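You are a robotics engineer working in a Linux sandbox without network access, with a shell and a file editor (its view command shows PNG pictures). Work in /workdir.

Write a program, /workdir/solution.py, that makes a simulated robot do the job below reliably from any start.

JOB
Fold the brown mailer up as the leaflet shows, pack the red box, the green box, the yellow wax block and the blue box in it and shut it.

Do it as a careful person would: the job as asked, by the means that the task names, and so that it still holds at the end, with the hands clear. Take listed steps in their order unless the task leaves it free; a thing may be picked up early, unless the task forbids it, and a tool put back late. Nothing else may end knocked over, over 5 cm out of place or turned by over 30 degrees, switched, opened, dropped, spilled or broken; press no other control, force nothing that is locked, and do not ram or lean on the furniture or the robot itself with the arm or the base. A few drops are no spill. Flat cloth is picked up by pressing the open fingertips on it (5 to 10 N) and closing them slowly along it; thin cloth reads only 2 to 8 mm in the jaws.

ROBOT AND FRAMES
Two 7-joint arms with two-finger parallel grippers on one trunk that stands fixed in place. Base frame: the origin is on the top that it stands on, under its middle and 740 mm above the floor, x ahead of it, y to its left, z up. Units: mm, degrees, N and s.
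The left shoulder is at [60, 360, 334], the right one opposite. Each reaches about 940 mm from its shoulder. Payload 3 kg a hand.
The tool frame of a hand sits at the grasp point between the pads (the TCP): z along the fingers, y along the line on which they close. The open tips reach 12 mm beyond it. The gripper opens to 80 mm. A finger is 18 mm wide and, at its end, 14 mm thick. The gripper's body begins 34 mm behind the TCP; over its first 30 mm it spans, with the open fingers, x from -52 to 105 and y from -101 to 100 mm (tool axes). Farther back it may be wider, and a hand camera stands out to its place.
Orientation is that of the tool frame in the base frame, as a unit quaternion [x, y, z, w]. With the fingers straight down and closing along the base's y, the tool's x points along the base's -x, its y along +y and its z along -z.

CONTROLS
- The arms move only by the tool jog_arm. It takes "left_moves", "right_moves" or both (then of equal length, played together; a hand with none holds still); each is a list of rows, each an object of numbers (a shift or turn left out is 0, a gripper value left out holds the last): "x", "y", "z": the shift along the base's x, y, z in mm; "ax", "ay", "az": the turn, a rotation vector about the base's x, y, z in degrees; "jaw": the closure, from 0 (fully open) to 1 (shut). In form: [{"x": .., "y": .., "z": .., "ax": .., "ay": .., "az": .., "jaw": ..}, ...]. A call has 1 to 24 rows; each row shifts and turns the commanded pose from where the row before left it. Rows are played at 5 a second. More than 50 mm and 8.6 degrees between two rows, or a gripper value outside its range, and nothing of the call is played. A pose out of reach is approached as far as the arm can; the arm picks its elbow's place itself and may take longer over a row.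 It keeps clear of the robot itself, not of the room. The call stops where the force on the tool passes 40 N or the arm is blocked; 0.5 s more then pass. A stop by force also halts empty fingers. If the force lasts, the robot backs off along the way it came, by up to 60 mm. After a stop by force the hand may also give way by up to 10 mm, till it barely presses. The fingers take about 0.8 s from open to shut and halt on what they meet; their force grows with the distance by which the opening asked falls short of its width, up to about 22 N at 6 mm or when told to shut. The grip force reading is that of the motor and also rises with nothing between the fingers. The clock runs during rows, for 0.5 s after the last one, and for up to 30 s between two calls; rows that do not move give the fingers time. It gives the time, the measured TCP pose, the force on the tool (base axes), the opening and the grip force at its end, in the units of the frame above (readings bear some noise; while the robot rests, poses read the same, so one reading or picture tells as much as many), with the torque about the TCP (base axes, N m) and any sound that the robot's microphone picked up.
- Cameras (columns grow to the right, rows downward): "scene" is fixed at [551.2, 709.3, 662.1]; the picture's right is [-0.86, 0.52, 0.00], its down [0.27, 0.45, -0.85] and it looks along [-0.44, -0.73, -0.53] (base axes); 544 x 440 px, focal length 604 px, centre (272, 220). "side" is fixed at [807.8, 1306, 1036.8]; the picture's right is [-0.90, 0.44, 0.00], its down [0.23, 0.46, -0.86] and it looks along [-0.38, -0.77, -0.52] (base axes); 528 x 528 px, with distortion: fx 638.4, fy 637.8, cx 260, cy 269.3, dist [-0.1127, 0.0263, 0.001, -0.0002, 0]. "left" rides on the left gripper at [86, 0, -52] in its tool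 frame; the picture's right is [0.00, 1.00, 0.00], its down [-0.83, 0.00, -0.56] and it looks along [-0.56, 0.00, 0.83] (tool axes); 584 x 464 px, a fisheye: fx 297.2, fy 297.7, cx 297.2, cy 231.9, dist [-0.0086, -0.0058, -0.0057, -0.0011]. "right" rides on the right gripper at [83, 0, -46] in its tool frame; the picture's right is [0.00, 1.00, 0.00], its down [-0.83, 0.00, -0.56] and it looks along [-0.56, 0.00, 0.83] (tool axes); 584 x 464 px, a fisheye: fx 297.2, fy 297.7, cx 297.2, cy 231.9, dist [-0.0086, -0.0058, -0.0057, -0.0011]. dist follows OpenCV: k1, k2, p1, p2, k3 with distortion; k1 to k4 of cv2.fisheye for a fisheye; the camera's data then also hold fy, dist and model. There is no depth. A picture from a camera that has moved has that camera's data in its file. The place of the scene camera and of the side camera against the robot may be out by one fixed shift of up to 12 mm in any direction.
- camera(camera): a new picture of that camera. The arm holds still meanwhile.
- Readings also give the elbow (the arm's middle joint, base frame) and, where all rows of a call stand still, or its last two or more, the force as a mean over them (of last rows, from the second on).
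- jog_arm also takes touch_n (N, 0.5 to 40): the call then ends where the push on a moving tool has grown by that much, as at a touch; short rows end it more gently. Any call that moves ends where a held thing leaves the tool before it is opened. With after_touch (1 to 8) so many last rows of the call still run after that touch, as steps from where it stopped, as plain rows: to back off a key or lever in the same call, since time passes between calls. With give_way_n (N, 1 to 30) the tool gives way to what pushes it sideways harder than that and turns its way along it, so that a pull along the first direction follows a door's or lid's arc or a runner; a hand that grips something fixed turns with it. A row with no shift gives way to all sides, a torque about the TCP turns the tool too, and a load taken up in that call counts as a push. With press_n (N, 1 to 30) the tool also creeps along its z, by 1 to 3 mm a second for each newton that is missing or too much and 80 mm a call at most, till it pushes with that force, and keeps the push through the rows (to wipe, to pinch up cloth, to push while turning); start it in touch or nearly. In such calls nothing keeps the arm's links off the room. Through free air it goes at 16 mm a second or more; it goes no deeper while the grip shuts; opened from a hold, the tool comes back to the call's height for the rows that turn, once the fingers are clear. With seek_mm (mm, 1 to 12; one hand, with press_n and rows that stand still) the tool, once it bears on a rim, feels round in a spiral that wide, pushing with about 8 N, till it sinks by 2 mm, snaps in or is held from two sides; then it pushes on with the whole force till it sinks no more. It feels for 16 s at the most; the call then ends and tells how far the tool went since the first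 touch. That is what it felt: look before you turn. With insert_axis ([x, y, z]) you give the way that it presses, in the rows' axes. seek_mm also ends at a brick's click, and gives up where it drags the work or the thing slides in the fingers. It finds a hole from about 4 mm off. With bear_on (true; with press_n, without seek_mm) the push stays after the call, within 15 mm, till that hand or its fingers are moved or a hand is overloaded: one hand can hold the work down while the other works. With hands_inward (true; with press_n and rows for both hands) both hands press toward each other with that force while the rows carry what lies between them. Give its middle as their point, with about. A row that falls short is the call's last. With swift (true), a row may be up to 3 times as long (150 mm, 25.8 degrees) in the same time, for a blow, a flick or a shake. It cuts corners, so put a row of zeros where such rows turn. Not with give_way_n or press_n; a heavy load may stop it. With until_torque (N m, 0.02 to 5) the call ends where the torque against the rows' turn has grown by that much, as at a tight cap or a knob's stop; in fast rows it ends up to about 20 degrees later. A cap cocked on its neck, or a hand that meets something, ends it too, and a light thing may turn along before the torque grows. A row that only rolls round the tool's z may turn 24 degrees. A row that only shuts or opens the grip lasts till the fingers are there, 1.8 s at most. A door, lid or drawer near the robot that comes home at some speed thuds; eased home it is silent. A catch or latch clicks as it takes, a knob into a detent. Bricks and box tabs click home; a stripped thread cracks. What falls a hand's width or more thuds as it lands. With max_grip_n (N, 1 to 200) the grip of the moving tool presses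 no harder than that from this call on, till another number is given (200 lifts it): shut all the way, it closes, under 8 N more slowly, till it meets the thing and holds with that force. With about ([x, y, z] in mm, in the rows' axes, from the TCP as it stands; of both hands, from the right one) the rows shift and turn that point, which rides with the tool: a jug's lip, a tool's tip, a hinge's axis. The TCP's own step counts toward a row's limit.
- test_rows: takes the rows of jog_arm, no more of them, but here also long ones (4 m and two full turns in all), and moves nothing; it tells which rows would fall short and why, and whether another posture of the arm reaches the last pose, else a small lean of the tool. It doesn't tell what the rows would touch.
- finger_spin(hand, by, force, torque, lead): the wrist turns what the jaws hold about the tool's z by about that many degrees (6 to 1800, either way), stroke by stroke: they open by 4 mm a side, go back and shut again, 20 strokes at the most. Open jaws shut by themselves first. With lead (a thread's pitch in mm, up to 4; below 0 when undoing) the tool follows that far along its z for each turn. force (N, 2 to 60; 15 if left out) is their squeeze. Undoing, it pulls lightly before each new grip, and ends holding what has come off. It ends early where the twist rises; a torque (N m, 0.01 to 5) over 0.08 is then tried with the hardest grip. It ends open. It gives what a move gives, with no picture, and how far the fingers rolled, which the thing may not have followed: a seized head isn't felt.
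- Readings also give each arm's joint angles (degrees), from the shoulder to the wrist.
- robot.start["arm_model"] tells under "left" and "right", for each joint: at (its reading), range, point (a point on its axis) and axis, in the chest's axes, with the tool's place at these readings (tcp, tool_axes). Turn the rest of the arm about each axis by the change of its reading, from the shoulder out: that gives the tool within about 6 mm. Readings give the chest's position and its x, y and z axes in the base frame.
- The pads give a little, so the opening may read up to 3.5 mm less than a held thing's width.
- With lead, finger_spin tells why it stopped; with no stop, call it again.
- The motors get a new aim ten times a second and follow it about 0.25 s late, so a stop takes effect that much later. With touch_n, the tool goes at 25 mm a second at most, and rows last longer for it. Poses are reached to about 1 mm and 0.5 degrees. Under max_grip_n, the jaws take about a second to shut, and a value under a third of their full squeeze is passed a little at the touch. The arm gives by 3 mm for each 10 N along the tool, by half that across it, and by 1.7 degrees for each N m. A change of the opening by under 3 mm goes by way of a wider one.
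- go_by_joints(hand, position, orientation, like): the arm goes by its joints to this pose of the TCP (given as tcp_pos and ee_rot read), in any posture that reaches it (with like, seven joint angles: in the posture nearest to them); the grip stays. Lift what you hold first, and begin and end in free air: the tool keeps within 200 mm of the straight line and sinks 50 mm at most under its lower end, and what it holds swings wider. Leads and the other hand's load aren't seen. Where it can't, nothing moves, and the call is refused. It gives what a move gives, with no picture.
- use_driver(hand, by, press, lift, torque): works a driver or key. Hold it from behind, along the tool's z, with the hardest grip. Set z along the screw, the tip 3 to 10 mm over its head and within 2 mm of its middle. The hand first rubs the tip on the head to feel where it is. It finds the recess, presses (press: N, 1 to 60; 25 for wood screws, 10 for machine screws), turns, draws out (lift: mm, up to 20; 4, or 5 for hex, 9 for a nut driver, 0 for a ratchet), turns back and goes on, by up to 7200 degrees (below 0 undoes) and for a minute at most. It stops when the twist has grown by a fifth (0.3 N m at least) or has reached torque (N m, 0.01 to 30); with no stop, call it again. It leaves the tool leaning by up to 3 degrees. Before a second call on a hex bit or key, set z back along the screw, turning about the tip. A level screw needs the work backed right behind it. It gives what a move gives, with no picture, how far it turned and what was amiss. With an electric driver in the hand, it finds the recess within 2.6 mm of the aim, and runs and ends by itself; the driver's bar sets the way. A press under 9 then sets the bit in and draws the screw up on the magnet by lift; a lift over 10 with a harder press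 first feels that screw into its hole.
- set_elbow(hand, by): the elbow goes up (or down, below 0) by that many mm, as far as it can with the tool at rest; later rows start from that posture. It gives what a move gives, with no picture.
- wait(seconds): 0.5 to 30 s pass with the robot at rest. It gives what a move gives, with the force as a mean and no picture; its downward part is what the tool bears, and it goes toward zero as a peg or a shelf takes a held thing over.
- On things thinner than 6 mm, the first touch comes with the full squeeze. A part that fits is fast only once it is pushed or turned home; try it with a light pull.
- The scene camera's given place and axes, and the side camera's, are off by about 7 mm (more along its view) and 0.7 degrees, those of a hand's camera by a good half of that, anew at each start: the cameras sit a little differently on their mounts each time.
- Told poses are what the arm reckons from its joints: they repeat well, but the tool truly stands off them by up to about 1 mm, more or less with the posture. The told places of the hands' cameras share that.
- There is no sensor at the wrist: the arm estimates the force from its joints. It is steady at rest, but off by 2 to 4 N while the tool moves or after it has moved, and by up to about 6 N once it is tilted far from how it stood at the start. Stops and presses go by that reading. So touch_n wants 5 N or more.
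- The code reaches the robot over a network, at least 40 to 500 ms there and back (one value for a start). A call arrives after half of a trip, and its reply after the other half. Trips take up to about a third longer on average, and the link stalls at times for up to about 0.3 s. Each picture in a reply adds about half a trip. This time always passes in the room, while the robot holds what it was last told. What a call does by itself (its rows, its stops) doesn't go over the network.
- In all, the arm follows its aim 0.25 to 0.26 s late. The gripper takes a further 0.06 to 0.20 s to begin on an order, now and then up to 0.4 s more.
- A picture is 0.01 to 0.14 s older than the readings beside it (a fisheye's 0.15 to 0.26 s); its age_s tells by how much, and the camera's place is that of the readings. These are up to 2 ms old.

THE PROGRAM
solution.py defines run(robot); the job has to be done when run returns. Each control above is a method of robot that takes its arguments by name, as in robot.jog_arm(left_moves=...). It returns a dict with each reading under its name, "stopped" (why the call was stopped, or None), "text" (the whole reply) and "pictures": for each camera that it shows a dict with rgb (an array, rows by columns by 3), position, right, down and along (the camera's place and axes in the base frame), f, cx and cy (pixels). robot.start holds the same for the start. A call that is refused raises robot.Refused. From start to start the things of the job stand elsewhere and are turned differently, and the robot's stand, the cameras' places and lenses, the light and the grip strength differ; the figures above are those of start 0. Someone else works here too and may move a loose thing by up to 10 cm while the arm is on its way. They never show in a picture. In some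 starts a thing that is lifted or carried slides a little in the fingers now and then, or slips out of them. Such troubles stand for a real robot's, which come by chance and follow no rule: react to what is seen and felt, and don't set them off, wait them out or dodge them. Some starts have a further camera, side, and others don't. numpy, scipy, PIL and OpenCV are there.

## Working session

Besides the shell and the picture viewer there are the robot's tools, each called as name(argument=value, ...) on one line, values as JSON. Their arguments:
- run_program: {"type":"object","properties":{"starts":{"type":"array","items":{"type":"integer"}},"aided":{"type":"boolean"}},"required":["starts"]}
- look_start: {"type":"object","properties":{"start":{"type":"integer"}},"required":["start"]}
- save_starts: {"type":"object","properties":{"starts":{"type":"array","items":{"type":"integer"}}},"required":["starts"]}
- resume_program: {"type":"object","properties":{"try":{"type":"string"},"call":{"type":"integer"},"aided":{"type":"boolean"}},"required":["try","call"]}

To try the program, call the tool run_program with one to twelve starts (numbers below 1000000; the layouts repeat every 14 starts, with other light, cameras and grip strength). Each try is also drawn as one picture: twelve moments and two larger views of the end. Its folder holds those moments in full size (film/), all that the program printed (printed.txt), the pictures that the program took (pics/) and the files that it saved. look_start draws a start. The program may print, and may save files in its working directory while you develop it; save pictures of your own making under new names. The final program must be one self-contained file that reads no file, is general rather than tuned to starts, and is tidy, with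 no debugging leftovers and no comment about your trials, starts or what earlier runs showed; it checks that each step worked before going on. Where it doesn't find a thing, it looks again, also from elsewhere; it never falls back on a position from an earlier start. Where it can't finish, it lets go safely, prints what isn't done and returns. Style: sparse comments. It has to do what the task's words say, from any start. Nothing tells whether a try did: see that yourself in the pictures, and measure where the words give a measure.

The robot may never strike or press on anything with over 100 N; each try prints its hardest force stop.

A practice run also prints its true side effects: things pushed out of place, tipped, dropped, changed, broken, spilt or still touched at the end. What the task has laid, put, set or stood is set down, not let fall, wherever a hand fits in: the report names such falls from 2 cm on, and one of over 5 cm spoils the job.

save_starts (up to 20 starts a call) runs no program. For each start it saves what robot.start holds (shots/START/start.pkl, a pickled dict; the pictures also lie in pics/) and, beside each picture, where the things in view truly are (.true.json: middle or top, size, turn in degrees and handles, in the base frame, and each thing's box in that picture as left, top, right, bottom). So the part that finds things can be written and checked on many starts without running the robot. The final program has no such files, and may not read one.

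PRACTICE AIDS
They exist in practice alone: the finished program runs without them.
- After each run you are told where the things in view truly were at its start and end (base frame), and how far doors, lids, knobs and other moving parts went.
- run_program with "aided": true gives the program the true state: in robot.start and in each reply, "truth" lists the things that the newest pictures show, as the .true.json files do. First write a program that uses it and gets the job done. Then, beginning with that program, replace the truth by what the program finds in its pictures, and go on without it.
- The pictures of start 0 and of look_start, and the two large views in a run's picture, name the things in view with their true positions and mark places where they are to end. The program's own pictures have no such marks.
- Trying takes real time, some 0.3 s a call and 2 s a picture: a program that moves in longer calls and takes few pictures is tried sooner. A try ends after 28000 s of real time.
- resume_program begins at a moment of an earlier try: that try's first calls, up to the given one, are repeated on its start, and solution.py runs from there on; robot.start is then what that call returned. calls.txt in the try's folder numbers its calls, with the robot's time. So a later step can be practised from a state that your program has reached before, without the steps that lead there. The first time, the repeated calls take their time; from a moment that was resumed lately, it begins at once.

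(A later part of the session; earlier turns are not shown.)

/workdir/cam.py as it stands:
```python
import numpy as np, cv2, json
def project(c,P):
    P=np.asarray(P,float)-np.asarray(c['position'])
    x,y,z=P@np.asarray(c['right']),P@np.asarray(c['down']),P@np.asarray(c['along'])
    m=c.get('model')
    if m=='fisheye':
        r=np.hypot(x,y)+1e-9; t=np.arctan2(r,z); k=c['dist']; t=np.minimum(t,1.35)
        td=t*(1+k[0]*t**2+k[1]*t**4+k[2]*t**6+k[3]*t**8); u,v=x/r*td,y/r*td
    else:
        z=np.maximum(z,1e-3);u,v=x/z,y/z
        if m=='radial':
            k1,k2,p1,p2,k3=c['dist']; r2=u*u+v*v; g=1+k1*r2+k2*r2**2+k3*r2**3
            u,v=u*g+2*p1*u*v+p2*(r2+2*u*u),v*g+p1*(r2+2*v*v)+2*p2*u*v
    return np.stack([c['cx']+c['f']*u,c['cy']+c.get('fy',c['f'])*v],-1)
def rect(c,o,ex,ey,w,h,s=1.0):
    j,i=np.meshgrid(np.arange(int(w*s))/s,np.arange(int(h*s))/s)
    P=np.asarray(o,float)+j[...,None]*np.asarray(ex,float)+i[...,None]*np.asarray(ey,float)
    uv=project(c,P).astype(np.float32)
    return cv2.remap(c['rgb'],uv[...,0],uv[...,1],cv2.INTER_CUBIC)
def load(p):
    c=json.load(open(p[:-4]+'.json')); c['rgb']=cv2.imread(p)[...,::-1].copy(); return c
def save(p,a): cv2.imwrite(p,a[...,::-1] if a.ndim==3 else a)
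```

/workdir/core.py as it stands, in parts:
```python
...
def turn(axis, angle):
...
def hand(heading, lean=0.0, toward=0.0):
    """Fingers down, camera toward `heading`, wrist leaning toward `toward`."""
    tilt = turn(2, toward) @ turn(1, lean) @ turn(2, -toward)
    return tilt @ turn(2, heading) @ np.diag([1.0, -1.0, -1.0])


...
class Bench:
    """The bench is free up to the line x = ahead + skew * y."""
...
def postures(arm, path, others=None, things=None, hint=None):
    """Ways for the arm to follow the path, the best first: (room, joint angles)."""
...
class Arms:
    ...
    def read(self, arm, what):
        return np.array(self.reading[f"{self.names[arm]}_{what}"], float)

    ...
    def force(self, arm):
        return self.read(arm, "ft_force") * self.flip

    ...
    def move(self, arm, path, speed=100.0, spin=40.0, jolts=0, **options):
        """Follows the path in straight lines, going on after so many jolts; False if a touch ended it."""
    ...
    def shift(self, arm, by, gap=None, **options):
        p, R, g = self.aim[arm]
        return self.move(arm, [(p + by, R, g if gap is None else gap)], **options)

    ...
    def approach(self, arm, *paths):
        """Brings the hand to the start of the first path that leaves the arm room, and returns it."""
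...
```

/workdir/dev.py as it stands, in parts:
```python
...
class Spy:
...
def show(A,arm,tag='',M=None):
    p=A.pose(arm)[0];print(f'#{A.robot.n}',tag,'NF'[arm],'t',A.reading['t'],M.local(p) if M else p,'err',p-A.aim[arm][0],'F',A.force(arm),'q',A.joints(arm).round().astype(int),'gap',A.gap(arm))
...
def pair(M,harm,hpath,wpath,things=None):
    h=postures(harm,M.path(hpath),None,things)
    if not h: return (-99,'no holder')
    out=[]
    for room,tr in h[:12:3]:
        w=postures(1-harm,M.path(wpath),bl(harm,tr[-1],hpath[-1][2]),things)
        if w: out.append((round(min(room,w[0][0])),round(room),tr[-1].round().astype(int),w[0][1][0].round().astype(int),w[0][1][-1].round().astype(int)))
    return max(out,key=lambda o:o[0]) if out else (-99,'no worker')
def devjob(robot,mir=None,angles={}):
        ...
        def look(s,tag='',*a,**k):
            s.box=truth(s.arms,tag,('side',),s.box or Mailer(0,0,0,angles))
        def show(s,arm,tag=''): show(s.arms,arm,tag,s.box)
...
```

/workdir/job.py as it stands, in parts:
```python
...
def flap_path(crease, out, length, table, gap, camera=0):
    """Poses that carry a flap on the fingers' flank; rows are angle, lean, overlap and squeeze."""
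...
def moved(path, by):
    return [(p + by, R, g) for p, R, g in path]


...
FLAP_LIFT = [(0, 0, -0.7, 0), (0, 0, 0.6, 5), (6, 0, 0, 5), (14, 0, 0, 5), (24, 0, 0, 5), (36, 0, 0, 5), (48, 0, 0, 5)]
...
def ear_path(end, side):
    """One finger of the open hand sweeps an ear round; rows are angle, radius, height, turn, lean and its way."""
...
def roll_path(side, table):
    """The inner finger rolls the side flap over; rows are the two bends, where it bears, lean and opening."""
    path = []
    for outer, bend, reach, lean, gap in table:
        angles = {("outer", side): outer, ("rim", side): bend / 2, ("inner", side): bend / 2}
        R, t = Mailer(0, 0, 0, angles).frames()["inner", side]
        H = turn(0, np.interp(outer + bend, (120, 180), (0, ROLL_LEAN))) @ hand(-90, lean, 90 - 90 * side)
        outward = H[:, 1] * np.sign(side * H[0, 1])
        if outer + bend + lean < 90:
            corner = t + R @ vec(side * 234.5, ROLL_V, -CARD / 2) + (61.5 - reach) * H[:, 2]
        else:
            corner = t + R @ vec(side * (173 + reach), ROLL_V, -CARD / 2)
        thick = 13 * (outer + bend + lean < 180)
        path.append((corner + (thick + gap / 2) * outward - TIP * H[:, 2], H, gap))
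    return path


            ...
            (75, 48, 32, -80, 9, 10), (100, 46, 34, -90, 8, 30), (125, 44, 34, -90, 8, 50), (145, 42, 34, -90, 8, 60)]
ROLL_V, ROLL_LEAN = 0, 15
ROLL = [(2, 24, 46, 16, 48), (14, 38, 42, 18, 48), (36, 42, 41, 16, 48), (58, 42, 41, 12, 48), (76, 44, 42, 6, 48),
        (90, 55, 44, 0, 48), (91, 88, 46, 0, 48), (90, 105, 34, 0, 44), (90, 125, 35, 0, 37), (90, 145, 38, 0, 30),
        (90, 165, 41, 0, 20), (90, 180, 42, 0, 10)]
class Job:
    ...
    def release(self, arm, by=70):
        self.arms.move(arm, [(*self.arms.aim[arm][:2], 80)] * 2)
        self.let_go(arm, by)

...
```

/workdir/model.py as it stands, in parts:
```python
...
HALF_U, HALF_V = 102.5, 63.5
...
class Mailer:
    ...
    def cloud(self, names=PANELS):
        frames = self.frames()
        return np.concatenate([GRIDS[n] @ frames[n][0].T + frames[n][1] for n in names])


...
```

resume_program(try="046_start0", call=201, aided=true)

```text
start 0: the program ran to its end; ended at 355 s after 19 calls; force stops 0; side effects: mailer front is still touched; mailer right back ear is still touched; mailer left side is still touched; mailer left inner is still touched; mailer left roll is still touched; picture: runs/047_start0/film.png
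truly, at the start (base frame, mm): brown mailer middle [142.0, -195.0, 2.0], turned 87.0 degrees; red box middle [97.0, 179.0, 22.0], turned 89.0 degrees; brown mailer inside top [138.0, -195.0, 3.0], turned 87.0 degrees; green box middle [29.0, 179.0, 22.0], turned 89.0 degrees; yellow wax block middle [229.0, 177.0, 21.0], turned 89.0 degrees; blue box middle [164.0, 178.0, 21.0], turned 89.0 degrees
truly, at the end (base frame, mm): brown mailer middle [194.0, -75.0, 3.0], turned 146.0 degrees; red box middle [97.0, 179.0, 22.0], turned 89.0 degrees; brown mailer inside top [191.0, -78.0, 4.0], turned 146.0 degrees; green box middle [29.0, 180.0, 22.0], turned 89.0 degrees; yellow wax block middle [229.0, 177.0, 21.0], turned 89.0 degrees; blue box middle [164.0, 178.0, 21.0], turned 89.0 degrees; brown mailer left inner wall middle [275.0, -129.0, 36.0], turned to 109.4 degrees (shut 90.0, open 0.0); brown mailer left outer wall middle [280.0, -133.0, 33.0], turned to 90.0 degrees (shut 90.0, open 0.0); brown mailer left wall top middle [278.0, -131.0, 66.0], turned to 70.7 degrees (shut 90.0, open 0.0); brown mailer left front ear middle [297.0, -101.0, 32.0], turned to 89.6 degrees (shut 90.0, open 0.0); brown mailer front wall middle [230.0, -22.0, 34.0], turned to 89.8 degrees (shut 90.0, open 0.0); brown mailer right front ear middle [123.0, 50.0, 35.0], turned to -0.8 degrees (shut 90.0, open 0.0); brown mailer back wall middle [157.0, -132.0, 34.0], turned to 83.5 degrees (shut 90.0, open 0.0); brown mailer right outer wall middle [81.0, 0.0, 4.0], turned to -0.7 degrees (shut 90.0, open 0.0); brown mailer right wall top middle [52.0, 19.0, 4.0], turned to -0.9 degrees (shut 90.0, open 0.0); brown mailer lid middle [144.0, -153.0, 124.0], turned to -13.4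 degrees (shut 90.0, open 0.0)
truly, parts that move: brown mailer left inner wall turns from 90 (shut) to 0 (open) degrees: 121.8 at the start, 109.4 to 121.8 on the way, 109.4 at the end; brown mailer left outer wall turns from 90 (shut) to 0 (open) degrees: 90.5 at the start, 90 to 90.5 on the way, 90 at the end; brown mailer left wall top turns from 90 (shut) to 0 (open) degrees: 57.7 at the start, 57.7 to 70.7 on the way, 70.7 at the end; brown mailer left front ear turns from 90 (shut) to 0 (open) degrees: 90 at the start, 89.6 to 90 on the way, 89.6 at the end; brown mailer right lid wing turns from 90 (shut) to 0 (open) degrees: 4.9 at the start, 1.1 to 4.9 on the way, 1.1 at the end; brown mailer right back ear turns from 90 (shut) to 0 (open) degrees: -0.4 at the start, -0.4 to -0.4 on the way, -0.4 at the end; brown mailer front wall turns from 90 (shut) to 0 (open) degrees: 82.5 at the start, 82.5 to 89.8 on the way, 89.8 at the end; brown mailer back wall turns from 90 (shut) to 0 (open) degrees: 91.4 at the start, 83.4 to 91.4 on the way, 83.5 at the end
#1 start [193. -76. 146.] z5 tilt2 front=83 back=91 lid=-17 tuck=-2 fe-=90 outer-=90 rim-=60 inner-=120
#1  N t 339.8 [-101.7   -4.2   40. ] err [0. 0. 0.] F [3.4 1.6 6. ] q [ -18   23   55  157  -48   33 -154] gap 9.0
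#1  F t 339.8 [  72. -118.  261.] err [0. 0. 0.] F [ 0.  -1.7  2.6] q [ -65   68  118  164  -52   62 -112] gap 79.8
#3 moved [193. -76. 146.] z3 tilt1 front=83 back=91 lid=-16 tuck=-2 fe-=90 outer-=90 rim-=60 inner-=120
#7 push-88 [ 0.  -0.1  1.8] [194. -75. 146.] z3 tilt1 front=83 back=88 lid=-14 fe-=90 outer-=90 rim-=64 inner-=116
#9 push-85 [1.5 0.8 2.4] [194. -75. 146.] z3 tilt1 front=84 back=87 lid=-14 fe-=90 outer-=90 rim-=65 inner-=115
#11 push-83 [1.8 0.1 1.5] [194. -75. 146.] z3 tilt1 front=86 back=87 lid=-14 fe-=90 outer-=90 rim-=66 inner-=114
#13 push-81 [0.6 1.6 2.2] [194. -75. 146.] z3 tilt1 front=88 back=85 lid=-13 fe-=90 outer-=90 rim-=67 inner-=113
#15 push-79 [0.1 0.8 2.4] [194. -75. 146.] z3 tilt1 front=90 back=84 lid=-13 fe-=90 outer-=90 rim-=68 inner-=112
#17 37.9 [-1.6 -2.4 27.5] 9.3 [194. -75. 146.] z3 tilt1 front=90 back=83 lid=-13 fe-=90 outer-=90 rim-=70 inner-=110
#19 shut [194. -75. 146.] z3 tilt1 front=90 back=84 lid=-13 fe-=90 outer-=90 rim-=71 inner-=109
#19  N t 355.1 [-100.6   -3.7   37.8] err [-0.1  1.2  5.8] F [ 1.9 -1.8 27.4] q [ -18   23   54  157  -49   32 -154] gap 9.2
```

```bash
cd /workdir
cat > solution.py <<'E'
import sys;sys.path.insert(0,'/workdir')
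from dev import *
from job import *
def hook(u,v,z,lean=15):
    H=hand(180,lean,-90);return vec(u,v,z)-H@vec(0,40,TIP),H,80
def work(j,put=lambda *a,**k:0):
    A=j.arms;A.aim[FAR]=(*A.aim[FAR][:2],0);M=Mailer(250,-80,150)
    def step(rows):
        for row in rows:
            A.move(NEAR,M.path(roll_path(-1,[row])),speed=20);j.look(str(row)+str(A.force(NEAR))+str(A.gap(NEAR)))
    j.release(FAR,110);j.look('rel')
    A.things=cKDTree(j.box.cloud());M=j.box
    p,R,g=A.aim[NEAR];T=turn(2,150)@turn(0,15)@turn(2,-150)
    A.move(NEAR,[(p,T@R,g)]);j.look('lean')
    path=A.approach(FAR,M.path([hook(135,180,250),hook(135,180,115),hook(135,130,128),hook(135,100,138)]))
    A.move(FAR,path[1:],speed=60);j.look('prop')
    for v in (90,82,79,76,73,70):
        A.move(FAR,M.path([hook(135,v,140)]),speed=10);j.look('prop%d'%v)
        if j.box.angles['back']>=88: break
    M=j.box
    import job;job.ROLL_FROM=(100,110)
    step([(90,72,44,0,48),(90,90,42,6,46),(90, 110, 35, 6, 43), (90, 125, 35, 0, 37), (90, 145, 38, 0, 30),(90, 165, 41, 0, 20), (90, 180, 42, 0, 10)])
    A.shift(NEAR,vec(0,0,0),0);j.look('shut');j.show(NEAR)
def run(robot):
    try: work(devjob(robot,False))
    except Failed as e: print('FAILED',e)
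E
sed -i 's/np.interp(outer + bend, (120, 180), (0, ROLL_LEAN))/np.interp(outer + bend, ROLL_FROM, (0, ROLL_LEAN))/; s/^ROLL_V, ROLL_LEAN = 0, 15/ROLL_V, ROLL_LEAN, ROLL_FROM = 0, 15, (120, 180)/' job.py
```

```text
(no output)
```

resume_program(try="041_start0", call=159, aided=true)

```text
start 0: the program ran to its end; ended at 329 s after 29 calls; force stops 1, the hardest at 49 N; side effects: mailer right dust is still touched; mailer left side is still touched; mailer left inner is still touched; picture: runs/048_start0/film.png
truly, at the start (base frame, mm): brown mailer middle [142.0, -195.0, 2.0], turned 87.0 degrees; red box middle [97.0, 179.0, 22.0], turned 89.0 degrees; brown mailer inside top [138.0, -195.0, 3.0], turned 87.0 degrees; green box middle [29.0, 179.0, 22.0], turned 89.0 degrees; yellow wax block middle [229.0, 177.0, 21.0], turned 89.0 degrees; blue box middle [164.0, 178.0, 21.0], turned 89.0 degrees
truly, at the end (base frame, mm): brown mailer middle [241.0, -72.0, 3.0], turned 144.0 degrees; red box middle [97.0, 179.0, 22.0], turned 89.0 degrees; brown mailer inside top [238.0, -75.0, 5.0], turned 144.0 degrees; green box middle [29.0, 180.0, 22.0], turned 89.0 degrees; yellow wax block middle [229.0, 177.0, 21.0], turned 89.0 degrees; blue box middle [164.0, 178.0, 21.0], turned 89.0 degrees; brown mailer left wall top middle [323.0, -130.0, 65.0], turned to 71.8 degrees (shut 90.0, open 0.0); brown mailer left inner wall middle [296.0, -111.0, 61.0], turned to 28.7 degrees (shut 90.0, open 0.0); brown mailer right lid wing middle [107.0, -66.0, 133.0], turned to 0.2 degrees (shut 90.0, open 0.0); brown mailer left outer wall middle [325.0, -132.0, 33.0], turned to 90.3 degrees (shut 90.0, open 0.0); brown mailer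 left front ear middle [346.0, -99.0, 34.0], turned to 89.8 degrees (shut 90.0, open 0.0); brown mailer left back ear middle [302.0, -159.0, 32.0], turned to 89.8 degrees (shut 90.0, open 0.0); brown mailer left lid wing middle [294.0, -201.0, 128.0], turned to 0.0 degrees (shut 90.0, open 0.0); brown mailer right back ear middle [100.0, -49.0, 38.0], turned to -0.4 degrees (shut 90.0, open 0.0); brown mailer front wall middle [281.0, -17.0, 33.0], turned to 83.5 degrees (shut 90.0, open 0.0); brown mailer back wall middle [204.0, -124.0, 36.0], turned to 90.4 degrees (shut 90.0, open 0.0)
truly, parts that move: brown mailer front wall turns from 90 (shut) to 0 (open) degrees: 89.7 at the start, 82.7 to 90.1 on the way, 83.5 at the end; brown mailer right front ear turns from 90 (shut) to 0 (open) degrees: -0.9 at the start, -0.9 to -0.9 on the way, -0.9 at the end; brown mailer right outer wall turns from 90 (shut) to 0 (open) degrees: 0 at the start, 0 to 0.1 on the way, 0 at the end; brown mailer right wall top turns from 90 (shut) to 0 (open) degrees: 0.1 at the start, 0 to 0.1 on the way, 0 at the end; brown mailer back wall turns from 90 (shut) to 0 (open) degrees: 65.2 at the start, 61.7 to 91.6 on the way, 90.4 at the end; brown mailer right back ear turns from 90 (shut) to 0 (open) degrees: -0.4 at the start, -0.4 to -0.4 on the way, -0.4 at the end; brown mailer right inner wall turns from 90 (shut) to 0 (open) degrees: -0 at the start, -0 to -0 on the way, -0 at the end; brown mailer left front ear turns from 90 (shut) to 0 (open) degrees: -0.8 at the start, -0.8 to 143.8 on the way, 89.8 at the end
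#1 start [248. -80. 150.]  front=90 fe-=90 be-=96 outer-=90 rim-=37 inner-=14
#4 rel [247. -79. 150.]  front=84 back=69 lid=-12 fe-=90 be-=96 outer-=90 rim-=38 inner-=14
#6 lean [246. -79. 150.]  front=83 back=69 lid=-12 fe-=90 be-=96 outer-=90 rim-=39 inner-=13
#10 prop [245. -78. 149.]  front=83 lid=-10 fe-=90 be-=90 outer-=90 rim-=38 inner-=12
#12 prop90 [245. -78. 149.]  front=83 lid=-10 fe-=90 be-=90 outer-=90 rim-=38 inner-=12
#14 prop82 [245. -77. 149.]  front=83 lid=-10 fe-=90 be-=90 outer-=90 rim-=38 inner-=12
#16 prop79 [245. -77. 148.]  front=83 lid=-10 fe-=90 be-=90 outer-=90 rim-=38 inner-=12
#18 prop76 [245. -77. 148.]  front=83 lid=-10 fe-=90 be-=90 outer-=90 rim-=38 inner-=12
#20 prop73 [245. -76. 148.]  front=83 lid=-9 fe-=90 be-=90 outer-=90 rim-=38 inner-=12
#22 prop70 [246. -75. 147.]  front=83 lid=-8 fe-=90 be-=90 outer-=90 rim-=38 inner-=12
#24 (90, 72, 44, 0, 48)[4.3 0.5 2.6]47.6 [241. -77. 145.]  front=83 lid=-8 fe-=90 be-=90 outer-=90 rim-=57 inner-=14
#26 (90, 90, 42, 6, 46)[ 2.9 -3.6  8.2]45.8 [241. -77. 145.]  front=83 back=92 fe-=90 be-=90 outer-=90 rim-=66 inner-=21
#28 (90, 110, 35, 6, 43)[-1.9 -2.2 33.7]43.2 [242. -77. 145.] z7 tilt5 front=83 back=92 fe-=90 be-=90 outer-=90 rim-=68 inner-=29
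  ! 29 jog_arm ['stopped in row 2 (right hand): force at 49 N']
FAILED the right arm stopped in row 2 (right hand): the force on the tool passed its limit at 49 N (the readings are from after the stop); the commanded pose is now the measured one
```

```bash
cd /workdir
cat > t.py <<'E'
from cam import *
import json,glob
ims=[]
for s in range(14):
    T=json.load(open(f'shots/{s}/pics/000_scene.true.json'))['things']
    it=[t for t in T if 'mailer' not in t['name']]
    m=[t for t in T if t['name']=='brown mailer'][0];f=-1 if m['centre'][1]>0 else 1
    P=np.array([t['centre'][:2] for t in it])*[1,f];P=P[np.argsort(P[:,0])]
    print(s,[ (t['name'][0],int(t['centre'][0]),int(t['centre'][1]*f),int(t['yaw'])) for t in sorted(it,key=lambda t:t['centre'][0])],'slope %.2f'%np.polyfit(P[:,0],P[:,1],1)[0], 'side' if glob.glob(f'shots/{s}/pics/000_side.png') else '')
    c=load(f'shots/{s}/pics/000_scene.png')
    im=rect(c,(-200,350*f,0),(1,0,0),(0,-f,0),760,800,.42)
    for x in range(-200,561,100): cv2.line(im,(int((x+200)*.42),0),(int((x+200)*.42),336),(0,255,255) if x==300 else (90,90,90),1)
    for y in range(-400,351,100): cv2.line(im,(0,int((350-y)*.42)),(320,int((350-y)*.42)),(0,255,255) if y==100 else (90,90,90),1)
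    cv2.putText(im,str(s),(5,20),0,.7,(255,255,0),2);ims.append(im)
ims.append(ims[0]*0)
save('v/a.png',np.vstack([np.hstack(ims[i:i+5]) for i in (0,5,10)]))
E
python3 t.py
```

```text
0 [('g', 29, 179, 89), ('r', 97, 179, 89), ('b', 164, 178, 89), ('y', 229, 177, 89)] slope -0.01 sideTraceback (most recent call last):
  File "/workdir/t.py", line 9, in <module>
    print(s,[ (t['name'][0],int(t['centre'][0]),int(t['centre'][1]*f),int(t['yaw'])) for t in sorted(it,key=lambda t:t['centre'][0])],'slope %.2f'%np.polyfit(P[:,0],P[:,1],1)[0], 'side' if glob.glob(f'shots/{s}/pics/000_side.png') else '')
                                                                          ~^^^^^^^
KeyError: 'yaw'
```

View /workdir/v/a.png

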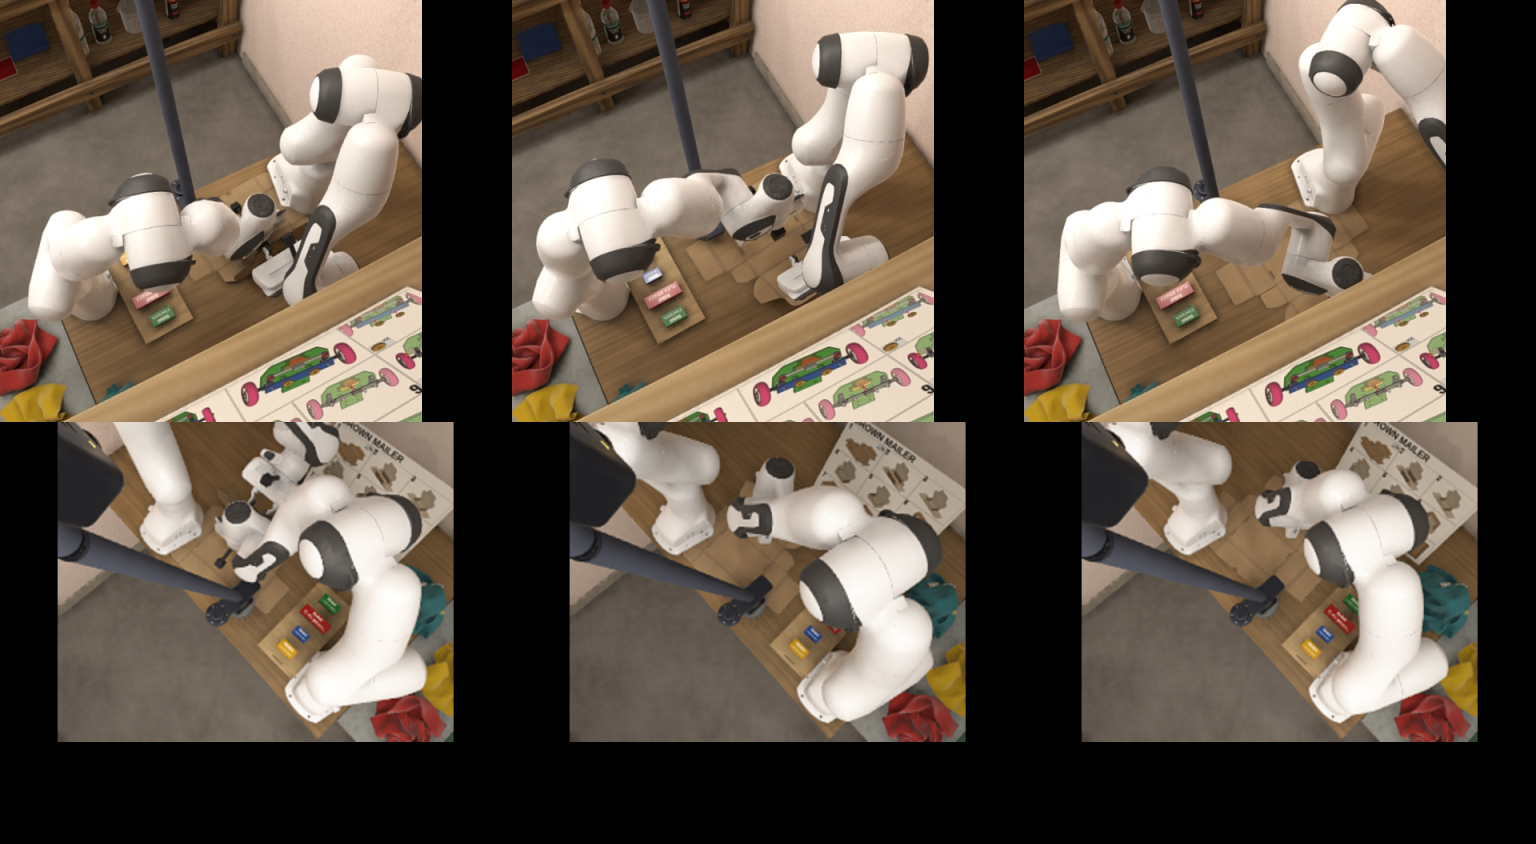

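```bash
cd /workdir && sed -i "s/int(t\['yaw'\])/int(t.get('yaw',0))/; s/if 'mailer' not in t\['name'\]\]/if t['name'].split()[0] in ('red','green','blue','yellow')]/" t.py && python3 t.py; grep -l leaflet shots/*/pics/*.true.json | head -3; python3 -c "
import json
for s in (1,4,12):
  for c in ('scene','left','right'):
    for t in json.load(open(f'/workdir/shots/{s}/pics/000_{c}.true.json'))['things']:
      if t['name'].split()[0] not in ('red','green','blue','yellow','brown'): print(s,c,t)
"
```

```text
0 [('g', 29, 179, 89), ('r', 97, 179, 89), ('b', 164, 178, 89), ('y', 229, 177, 89)] slope -0.01 side
1 [('y', 68, 147, -92), ('b', 133, 149, -92), ('r', 200, 151, -92), ('g', 268, 153, -92), ('y', 388, 562, 0)] slope 1.20 side
2 [('g', 2, 210, 80), ('r', 69, 198, 80), ('b', 135, 187, 80), ('y', 199, 175, 80)] slope -0.18 side
3 [('g', 25, 194, 87), ('r', 93, 191, 87), ('b', 160, 187, 87), ('y', 225, 183, 87)] slope -0.06 side
4 [('y', 10, 212, -87), ('b', 74, 209, -87), ('r', 125, 609, 0), ('r', 141, 206, -87), ('g', 209, 203, -87), ('y', 338, 612, 0)] slope 1.01 side
5 [('g', 11, 155, 97), ('r', 79, 164, 97), ('b', 145, 172, 97), ('y', 210, 181, 97)] slope 0.13 side
6 [('g', 6, 166, 96), ('r', 73, 173, 96), ('b', 140, 181, 96), ('y', 204, 187, 96)] slope 0.11 side
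7 [('g', 0, 197, 91), ('r', 67, 198, 91), ('b', 134, 200, 91), ('y', 199, 202, 91)] slope 0.03 side
8 [('g', 17, 186, 86), ('r', 85, 181, 86), ('b', 151, 177, 86), ('y', 216, 173, 86)] slope -0.06 side
9 [('g', 4, 205, 83), ('r', 72, 197, 83), ('b', 138, 189, 83), ('y', 203, 181, 83)] slope -0.12 side
10 [('g', 25, 187, 87), ('r', 92, 183, 87), ('b', 159, 179, 87), ('y', 224, 175, 87)] slope -0.06 side
11 [('g', -3, 183, 98), ('r', 65, 193, 98), ('b', 131, 202, 98), ('y', 195, 211, 98)] slope 0.14 side
12 [('y', 21, 195, -81), ('b', 85, 184, -81), ('r', 151, 174, -81), ('g', 218, 163, -81), ('y', 338, 612, 0)] slope 1.21 side
13 [('g', 5, 188, 90), ('r', 73, 188, 90), ('b', 140, 188, 90), ('y', 205, 188, 90)] slope 0.00 side
shots/1/pics/000_left.true.json
shots/1/pics/000_right.true.json
shots/1/pics/000_scene.true.json
1 scene {'name': 'mailer leaflet', 'centre': [548.0, 160.0, 133.0], 'size': [420.0, 193.0, 265.0], 'yaw': -91.0, 'tilt': 0, 'foot_top_z': [0.0, 265.0], 'box': [332, 86, 481, 330]}
1 scene {'name': 'teal t-shirt', 'centre': [476.0, -338.0, 35.0], 'corners': [[376.0, -310.0, 6.0], [413.0, -440.0, 7.0], [561.0, -376.0, 10.0], [544.0, -230.0, 4.0]], 'top_z': 128.0, 'own_corners': [[481.0, -257.0, 2.0], [499.0, -333.0, 1.0], [378.0, -354.0, 1.0], [549.0, -277.0, 3.0]], 'lies_open': 0.17, 'neck': [424.0, -430.0, 2.0], 'box': [342, 388, 478, 440]}
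1 left {'name': 'mailer leaflet', 'centre': [548.0, 160.0, 133.0], 'size': [420.0, 193.0, 265.0], 'yaw': -91.0, 'tilt': 0, 'foot_top_z': [0.0, 265.0], 'box': [-28, 7, 511, 255]}
1 left {'name': 'teal t-shirt', 'centre': [476.0, -338.0, 35.0], 'corners': [[376.0, -310.0, 6.0], [413.0, -440.0, 7.0], [561.0, -376.0, 10.0], [544.0, -230.0, 4.0]], 'top_z': 128.0, 'own_corners': [[481.0, -257.0, 2.0], [499.0, -333.0, 1.0], [378.0, -354.0, 1.0], [549.0, -277.0, 3.0]], 'lies_open': 0.17, 'neck': [424.0, -430.0, 2.0], 'box': [-15, 85, 5, 124]}
1 right {'name': 'mailer leaflet', 'centre': [548.0, 160.0, 133.0], 'size': [420.0, 193.0, 265.0], 'yaw': -91.0, 'tilt': 0, 'foot_top_z': [0.0, 265.0], 'box': [447, 75, 617, 349]}
1 right {'name': 'teal t-shirt', 'centre': [476.0, -338.0, 35.0], 'corners': [[376.0, -310.0, 6.0], [413.0, -440.0, 7.0], [561.0, -376.0, 10.0], [544.0, -230.0, 4.0]], 'top_z': 128.0, 'own_corners': [[481.0, -257.0, 2.0], [499.0, -333.0, 1.0], [378.0, -354.0, 1.0], [549.0, -277.0, 3.0]], 'lies_open': 0.17, 'neck': [424.0, -430.0, 2.0], 'box': [164, -6, 371, 166]}
4 scene {'name': 'mailer leaflet', 'centre': [522.0, 81.0, 133.0], 'size': [420.0, 193.0, 265.0], 'yaw': -79.0, 'tilt': 0, 'foot_top_z': [0.0, 265.0], 'box': [291, 0, 488, 166]}
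4 scene {'name': 'teal t-shirt', 'centre': [426.0, -388.0, 35.0], 'corners': [[326.0, -360.0, 6.0], [363.0, -490.0, 7.0], [511.0, -426.0, 10.0], [494.0, -279.0, 4.0]], 'top_z': 128.0, 'own_corners': [[431.0, -307.0, 2.0], [449.0, -383.0, 1.0], [328.0, -404.0, 1.0], [499.0, -327.0, 3.0]], 'lies_open': 0.17, 'neck': [374.0, -480.0, 2.0], 'box': [460, 196, 535, 299]}
4 left {'name': 'mailer leaflet', 'centre': [522.0, 81.0, 133.0], 'size': [420.0, 193.0, 265.0], 'yaw': -79.0, 'tilt': 0, 'foot_top_z': [0.0, 265.0], 'box': [199, 62, 603, 384]}
4 left {'name': 'teal t-shirt', 'centre': [426.0, -388.0, 35.0], 'corners': [[326.0, -360.0, 6.0], [363.0, -490.0, 7.0], [511.0, -426.0, 10.0], [494.0, -279.0, 4.0]], 'top_z': 128.0, 'own_corners': [[431.0, -307.0, 2.0], [449.0, -383.0, 1.0], [328.0, -404.0, 1.0], [499.0, -327.0, 3.0]], 'lies_open': 0.17, 'neck': [374.0, -480.0, 2.0], 'box': [-12, 13, 155, 190]}
4 right {'name': 'mailer leaflet', 'centre': [522.0, 81.0, 133.0], 'size': [420.0, 193.0, 265.0], 'yaw': -79.0, 'tilt': 0, 'foot_top_z': [0.0, 265.0], 'box': [487, 164, 620, 412]}
4 right {'name': 'teal t-shirt', 'centre': [426.0, -388.0, 35.0], 'corners': [[326.0, -360.0, 6.0], [363.0, -490.0, 7.0], [511.0, -426.0, 10.0], [494.0, -279.0, 4.0]], 'top_z': 128.0, 'own_corners': [[431.0, -307.0, 2.0], [449.0, -383.0, 1.0], [328.0, -404.0, 1.0], [499.0, -327.0, 3.0]], 'lies_open': 0.17, 'neck': [374.0, -480.0, 2.0], 'box': [356, 84, 497, 252]}
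12 scene {'name': 'mailer leaflet', 'centre': [506.0, 105.0, 133.0], 'size': [420.0, 193.0, 265.0], 'yaw': -105.0, 'tilt': 0, 'foot_top_z': [0.0, 265.0], 'box': [308, 40, 490, 232]}
12 scene {'name': 'teal t-shirt', 'centre': [426.0, -388.0, 35.0], 'corners': [[326.0, -360.0, 6.0], [363.0, -490.0, 7.0], [511.0, -426.0, 10.0], [494.0, -279.0, 4.0]], 'top_z': 128.0, 'own_corners': [[431.0, -307.0, 2.0], [449.0, -383.0, 1.0], [328.0, -404.0, 1.0], [499.0, -327.0, 3.0]], 'lies_open': 0.17, 'neck': [374.0, -480.0, 2.0]}
12 left {'name': 'mailer leaflet', 'centre': [506.0, 105.0, 133.0], 'size': [420.0, 193.0, 265.0], 'yaw': -105.0, 'tilt': 0, 'foot_top_z': [0.0, 265.0], 'box': [-24, 4, 613, 296]}
12 left {'name': 'teal t-shirt', 'centre': [426.0, -388.0, 35.0], 'corners': [[326.0, -360.0, 6.0], [363.0, -490.0, 7.0], [511.0, -426.0, 10.0], [494.0, -279.0, 4.0]], 'top_z': 128.0, 'own_corners': [[431.0, -307.0, 2.0], [449.0, -383.0, 1.0], [328.0, -404.0, 1.0], [499.0, -327.0, 3.0]], 'lies_open': 0.17, 'neck': [374.0, -480.0, 2.0]}
12 right {'name': 'mailer leaflet', 'centre': [506.0, 105.0, 133.0], 'size': [420.0, 193.0, 265.0], 'yaw': -105.0, 'tilt': 0, 'foot_top_z': [0.0, 265.0], 'box': [436, 62, 613, 380]}
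12 right {'name': 'teal t-shirt', 'centre': [426.0, -388.0, 35.0], 'corners': [[326.0, -360.0, 6.0], [363.0, -490.0, 7.0], [511.0, -426.0, 10.0], [494.0, -279.0, 4.0]], 'top_z': 128.0, 'own_corners': [[431.0, -307.0, 2.0], [449.0, -383.0, 1.0], [328.0, -404.0, 1.0], [499.0, -327.0, 3.0]], 'lies_open': 0.17, 'neck': [374.0, -480.0, 2.0], 'box': [154, 8, 362, 187]}
```

View /workdir/v/a.png

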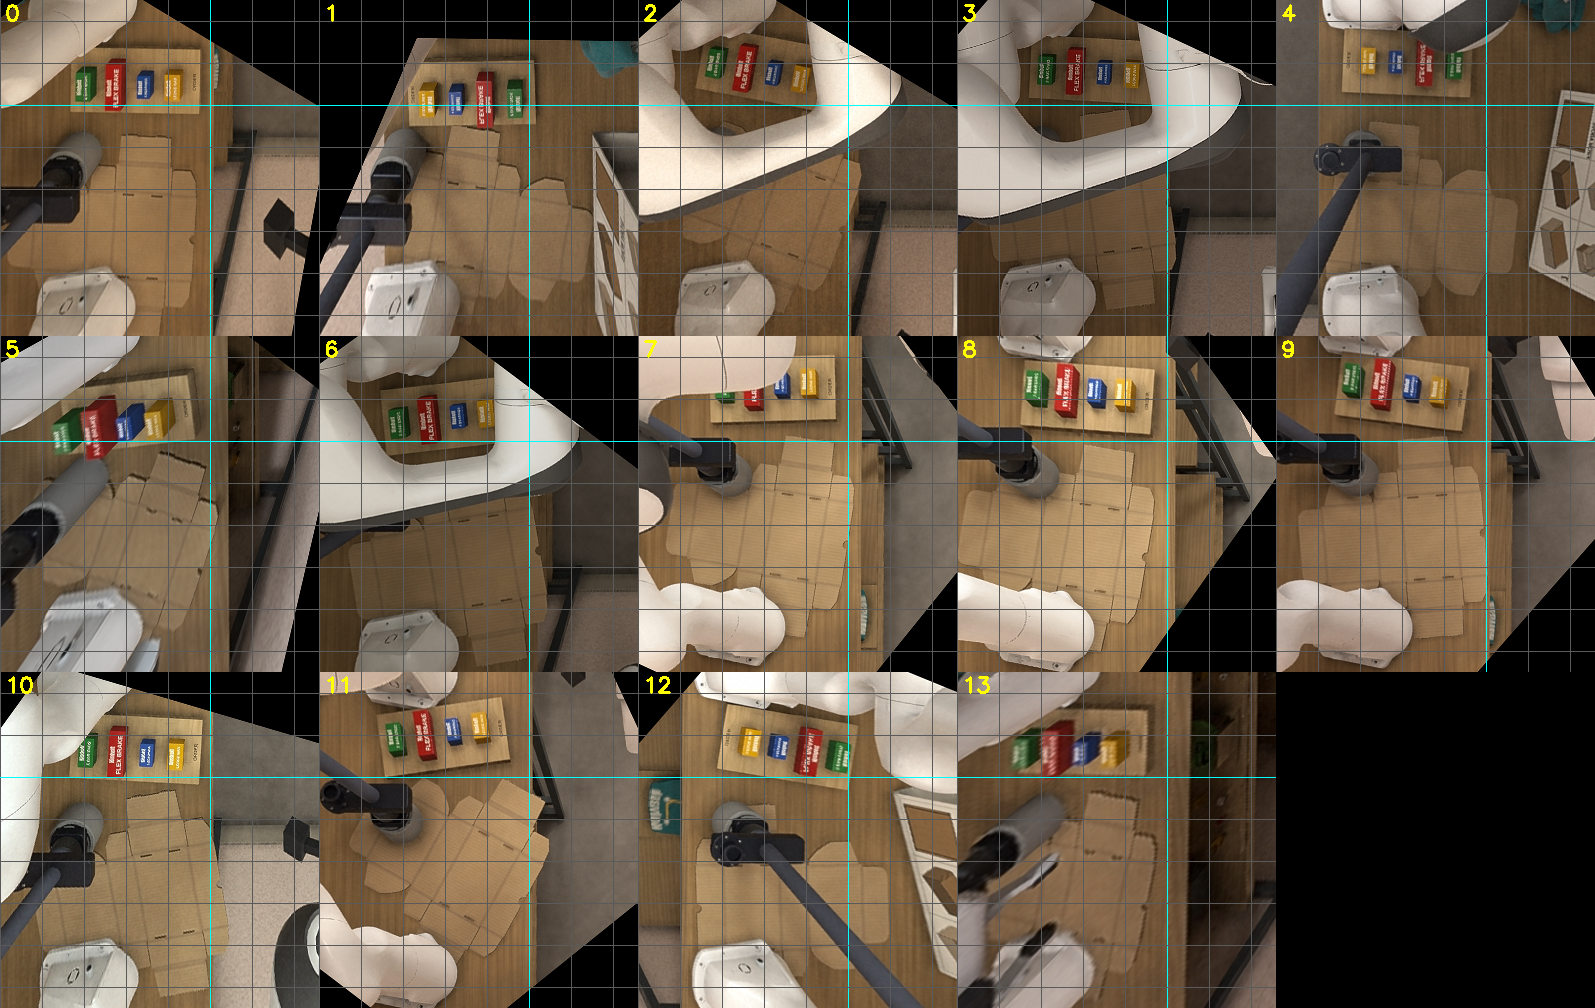

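```bash
cd /workdir && cat > st.py <<'E'
"""station search"""
from dev import *
from job import *
import itertools
ENV={'A':(600,0,82,.0,310),'1':(449,-.017,70,.03,999),'4':(439,.194,137,-.05,999),'12':(378,-.268,123,-.16,999)}
SB=np.array([(60,-360,z,r) for z,r in ((10,95),(50,90),(90,80),(130,72),(170,70),(210,70),(250,75))]+[tuple(b) for b in TRUNK_BALLS[:-6]])
def card_room(M,env):
    ah,sk,by,bs,edge=ENV[env];P=M.cloud();x,y,z=P.T;S=P[z>5]
    d={}
    if len(S):
        d['trunk']=(np.linalg.norm(S[:,None]-SB[:,:3],axis=2)-SB[:,3]).min()-5
        d['leaf']=(ah+sk*np.clip(S[:,1],-330,130)+.72*S[:,2]-S[:,0]).min()
    k=(z<36)&(x<325);d['board']=(by+bs*x[k]+(z[k]>16)*22-y[k]).min()
    d['edge']=edge-25-P[:,0].mean()
    return d
def hook(u,v,z,lean=15):
    H=hand(180,lean,-90);return vec(u,v,z)-H@vec(0,40,TIP),H,80
def ops(side):
    out=90-90*side;b=ear_path('back',side)
    return {'be':moved(b[:1],vec(30*side,0,0))+b,'fe':ear_path('front',side),
     'lift':(lambda p:moved(p[:1],vec(10*side,0,0))+p+moved(p[-1:],vec(50*side,0,0)))(flap_path(vec(side*HALF_U,-34,1.5),out,134,FLAP_LIFT,0,180)),
     'roll':roll_path(side,ROLL)}
def test(M,env,warm,path,side,hu=60):
    Bench.ahead,Bench.skew=ENV[env][:2]
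    return pair(M,1-warm,[(vec(-side*hu,-HALF_V,50),hand(-90),3)],path,cKDTree(M.cloud()))
def scan(env,warm,side,op,angles,xs,ys,yaws,n=6):
    res=[]
    for pl in itertools.product(xs,ys,yaws):
        M=Mailer(*pl,angles);c=min(card_room(M,env).values())
        if c<4: continue
        r=test(M,env,warm,ops(side)[op],side)[0]
        if r>-5: res.append((min(r,round(c)+8),pl,r,round(c)))
    res.sort(key=lambda r:-r[0]);print(env,op,side,len(res),[r[1:] for r in res[:n]],flush=True)
E
cat > t.py <<'E'
from st import *
import sys
t=time.time()
for env in sys.argv[1:]:
  for op in ('be','fe','lift','roll'):
    scan(env,NEAR,-1,op,dict(front=90,back=65,lid=-12),range(170,300,30),range(-170,0,30),range(100,190,20))
print(time.time()-t)
E
export OMP_NUM_THREADS=1 OPENBLAS_NUM_THREADS=1; python3 t.py A 1 > a.txt & python3 t.py 4 12 > b.txt; wait; cat a.txt b.txt
```

```text
A be -1 26 [((200, -110, 160), 7, 9), ((200, -80, 160), 7, 23), ((230, -140, 140), 7, 4), ((230, -110, 160), 7, 20), ((230, -110, 180), 7, 27), ((230, -80, 160), 7, 32)]
A fe -1 0 []
A lift -1 28 [((230, -80, 160), 30, 32), ((260, -140, 140), 30, 24), ((260, -110, 160), 30, 37), ((260, -110, 180), 30, 25), ((260, -80, 160), 30, 32), ((260, -80, 180), 30, 25)]
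A roll -1 0 []
1 be -1 9 [((200, -110, 160), 7, 9), ((200, -80, 160), 7, 20), ((230, -140, 140), 7, 4), ((260, -140, 140), 7, 22), ((290, -170, 120), 7, 17), ((230, -110, 160), -2, 20)]
1 fe -1 0 []
1 lift -1 5 [((290, -170, 100), 20, 9), ((260, -170, 100), 13, 4), ((200, -110, 160), 4, 9), ((200, -80, 160), 3, 20), ((200, -110, 180), -1, 5)]
1 roll -1 0 []
55.78947162628174
4 be -1 3 [((260, -110, 120), 7, 8), ((200, -110, 140), 4, 8), ((260, -140, 120), 1, 5)]
4 fe -1 0 []
4 lift -1 0 []
4 roll -1 0 []
12 be -1 9 [((200, -110, 160), 7, 9), ((200, -80, 160), 7, 23), ((230, -140, 140), 7, 4), ((230, -110, 140), 7, 27), ((260, -140, 140), 7, 16), ((260, -110, 140), 7, 8)]
12 fe -1 0 []
12 lift -1 2 [((260, -170, 100), 13, 4), ((290, -170, 100), 20, 4)]
12 roll -1 0 []
44.864996910095215
```

```bash
cd /workdir && sed -i 's/hu=60/hu=86/' st.py && export OMP_NUM_THREADS=1 OPENBLAS_NUM_THREADS=1; python3 t.py A 1 > a.txt & python3 t.py 4 12 > b.txt; wait; cat a.txt b.txt
```

```text
A be -1 22 [((260, -140, 140), 23, 24), ((260, -140, 180), 23, 15), ((260, -110, 160), 23, 37), ((260, -110, 180), 23, 25), ((260, -80, 160), 23, 32), ((260, -20, 180), 23, 25)]
A fe -1 24 [((230, -140, 140), 0, 4), ((230, -110, 160), 0, 20), ((230, -110, 180), 0, 27), ((230, -80, 160), 0, 32), ((230, -20, 180), 0, 26), ((260, -170, 100), 0, 4)]
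A lift -1 24 [((260, -140, 140), 30, 24), ((260, -110, 160), 30, 37), ((260, -80, 160), 30, 32), ((290, -140, 140), 30, 23), ((290, -170, 120), 30, 21), ((290, -170, 140), 30, 20)]
A roll -1 0 []
1 be -1 8 [((260, -140, 140), 22, 22), ((230, -140, 140), 13, 4), ((290, -170, 120), 12, 17), ((200, -80, 160), -2, 20), ((230, -110, 160), -2, 20), ((230, -80, 160), -2, 20)]
1 fe -1 9 [((230, -140, 140), 0, 4), ((230, -110, 160), 0, 20), ((230, -110, 180), 0, 27), ((230, -80, 160), 0, 20), ((230, -20, 180), 0, 26), ((260, -170, 100), 0, 4)]
1 lift -1 3 [((290, -170, 100), 20, 9), ((260, -170, 100), 13, 4), ((200, -80, 160), -2, 20)]
1 roll -1 0 []
68.82664179801941
4 be -1 3 [((260, -110, 120), 7, 8), ((200, -110, 140), 4, 8), ((260, -140, 120), 1, 5)]
4 fe -1 5 [((200, -110, 140), 0, 8), ((200, -50, 160), 0, 9), ((230, -20, 180), 0, 26), ((200, -80, 160), -2, 23), ((230, -110, 180), -4, 23)]
4 lift -1 0 []
4 roll -1 0 []
12 be -1 8 [((230, -110, 140), 21, 27), ((260, -140, 140), 19, 16), ((260, -110, 140), 13, 8), ((230, -140, 140), 13, 4), ((290, -170, 120), 12, 21), ((200, -110, 140), 4, 8)]
12 fe -1 3 [((200, -110, 140), 0, 8), ((260, -170, 100), 0, 4), ((290, -170, 100), 0, 4)]
12 lift -1 2 [((260, -170, 100), 13, 4), ((290, -170, 100), 20, 4)]
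12 roll -1 0 []
53.842787742614746
```

```bash
cd /workdir && python3 - <<'E'
s=open('st.py').read()
s=s.replace("return pair(M,1-warm,[(vec(-side*hu,-HALF_V,50),hand(-90),3)],path,cKDTree(M.cloud()))","return max((pair(M,1-warm,[(vec(-side*hu,-HALF_V,50),hand(a),3)],path,cKDTree(M.cloud())) for a in cams),key=lambda r:r[0])").replace("hu=86):","hu=65):\n    cams=[90+90*side]")
open('st.py','w').write(s)
E
export OMP_NUM_THREADS=1 OPENBLAS_NUM_THREADS=1; python3 t.py A 1 > a.txt & python3 t.py 4 12 > b.txt; wait; cat a.txt b.txt
```

```text
A be -1 26 [((230, -80, 160), 30, 32), ((260, -140, 140), 30, 24), ((260, -110, 160), 30, 37), ((260, -110, 180), 30, 25), ((260, -80, 160), 30, 32), ((260, -20, 180), 30, 25)]
A fe -1 28 [((230, -80, 160), 29, 32), ((260, -140, 140), 29, 24), ((260, -110, 160), 29, 37), ((260, -110, 180), 29, 25), ((260, -80, 160), 29, 32), ((260, -20, 180), 29, 25)]
A lift -1 28 [((230, -80, 160), 30, 32), ((260, -140, 140), 30, 24), ((260, -110, 160), 30, 37), ((260, -110, 180), 30, 25), ((260, -80, 160), 30, 32), ((260, -20, 180), 30, 25)]
A roll -1 15 [((200, -80, 160), 1, 23), ((230, -140, 140), 1, 4), ((230, -110, 160), 1, 20), ((230, -80, 160), 1, 32), ((260, -140, 140), 1, 24), ((260, -140, 160), 1, 13)]
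1 be -1 9 [((260, -140, 140), 22, 22), ((230, -140, 140), 13, 4), ((290, -170, 120), 12, 17), ((200, -80, 160), 7, 20), ((230, -110, 160), -2, 20), ((230, -80, 160), -2, 20)]
1 fe -1 13 [((290, -170, 100), 14, 9), ((230, -140, 140), 21, 4), ((260, -170, 100), 16, 4), ((230, -110, 180), 11, 27), ((230, -20, 180), 10, 26), ((200, -80, 160), 7, 20)]
1 lift -1 5 [((290, -170, 100), 20, 9), ((260, -170, 100), 13, 4), ((200, -80, 160), 3, 20), ((200, -110, 180), -1, 5), ((200, -110, 160), -4, 9)]
1 roll -1 0 []
67.30756568908691
4 be -1 3 [((260, -110, 120), 7, 8), ((200, -110, 140), 4, 8), ((260, -140, 120), 1, 5)]
4 fe -1 9 [((230, -20, 180), 10, 26), ((200, -50, 160), 9, 9), ((200, -80, 160), 5, 23), ((200, -110, 140), 3, 8), ((200, -110, 180), -1, 5), ((230, -80, 180), -2, 15)]
4 lift -1 0 []
4 roll -1 0 []
12 be -1 9 [((230, -110, 140), 21, 27), ((260, -140, 140), 19, 16), ((260, -110, 140), 13, 8), ((230, -140, 140), 13, 4), ((290, -170, 120), 12, 21), ((200, -80, 160), 7, 23)]
12 fe -1 4 [((260, -170, 100), 16, 4), ((290, -170, 100), 19, 4), ((200, -110, 140), 10, 8), ((200, -110, 160), -4, 9)]
12 lift -1 2 [((260, -170, 100), 13, 4), ((290, -170, 100), 20, 4)]
12 roll -1 2 [((200, -110, 140), 1, 8), ((290, -170, 120), -1, 21)]
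52.51708102226257
```

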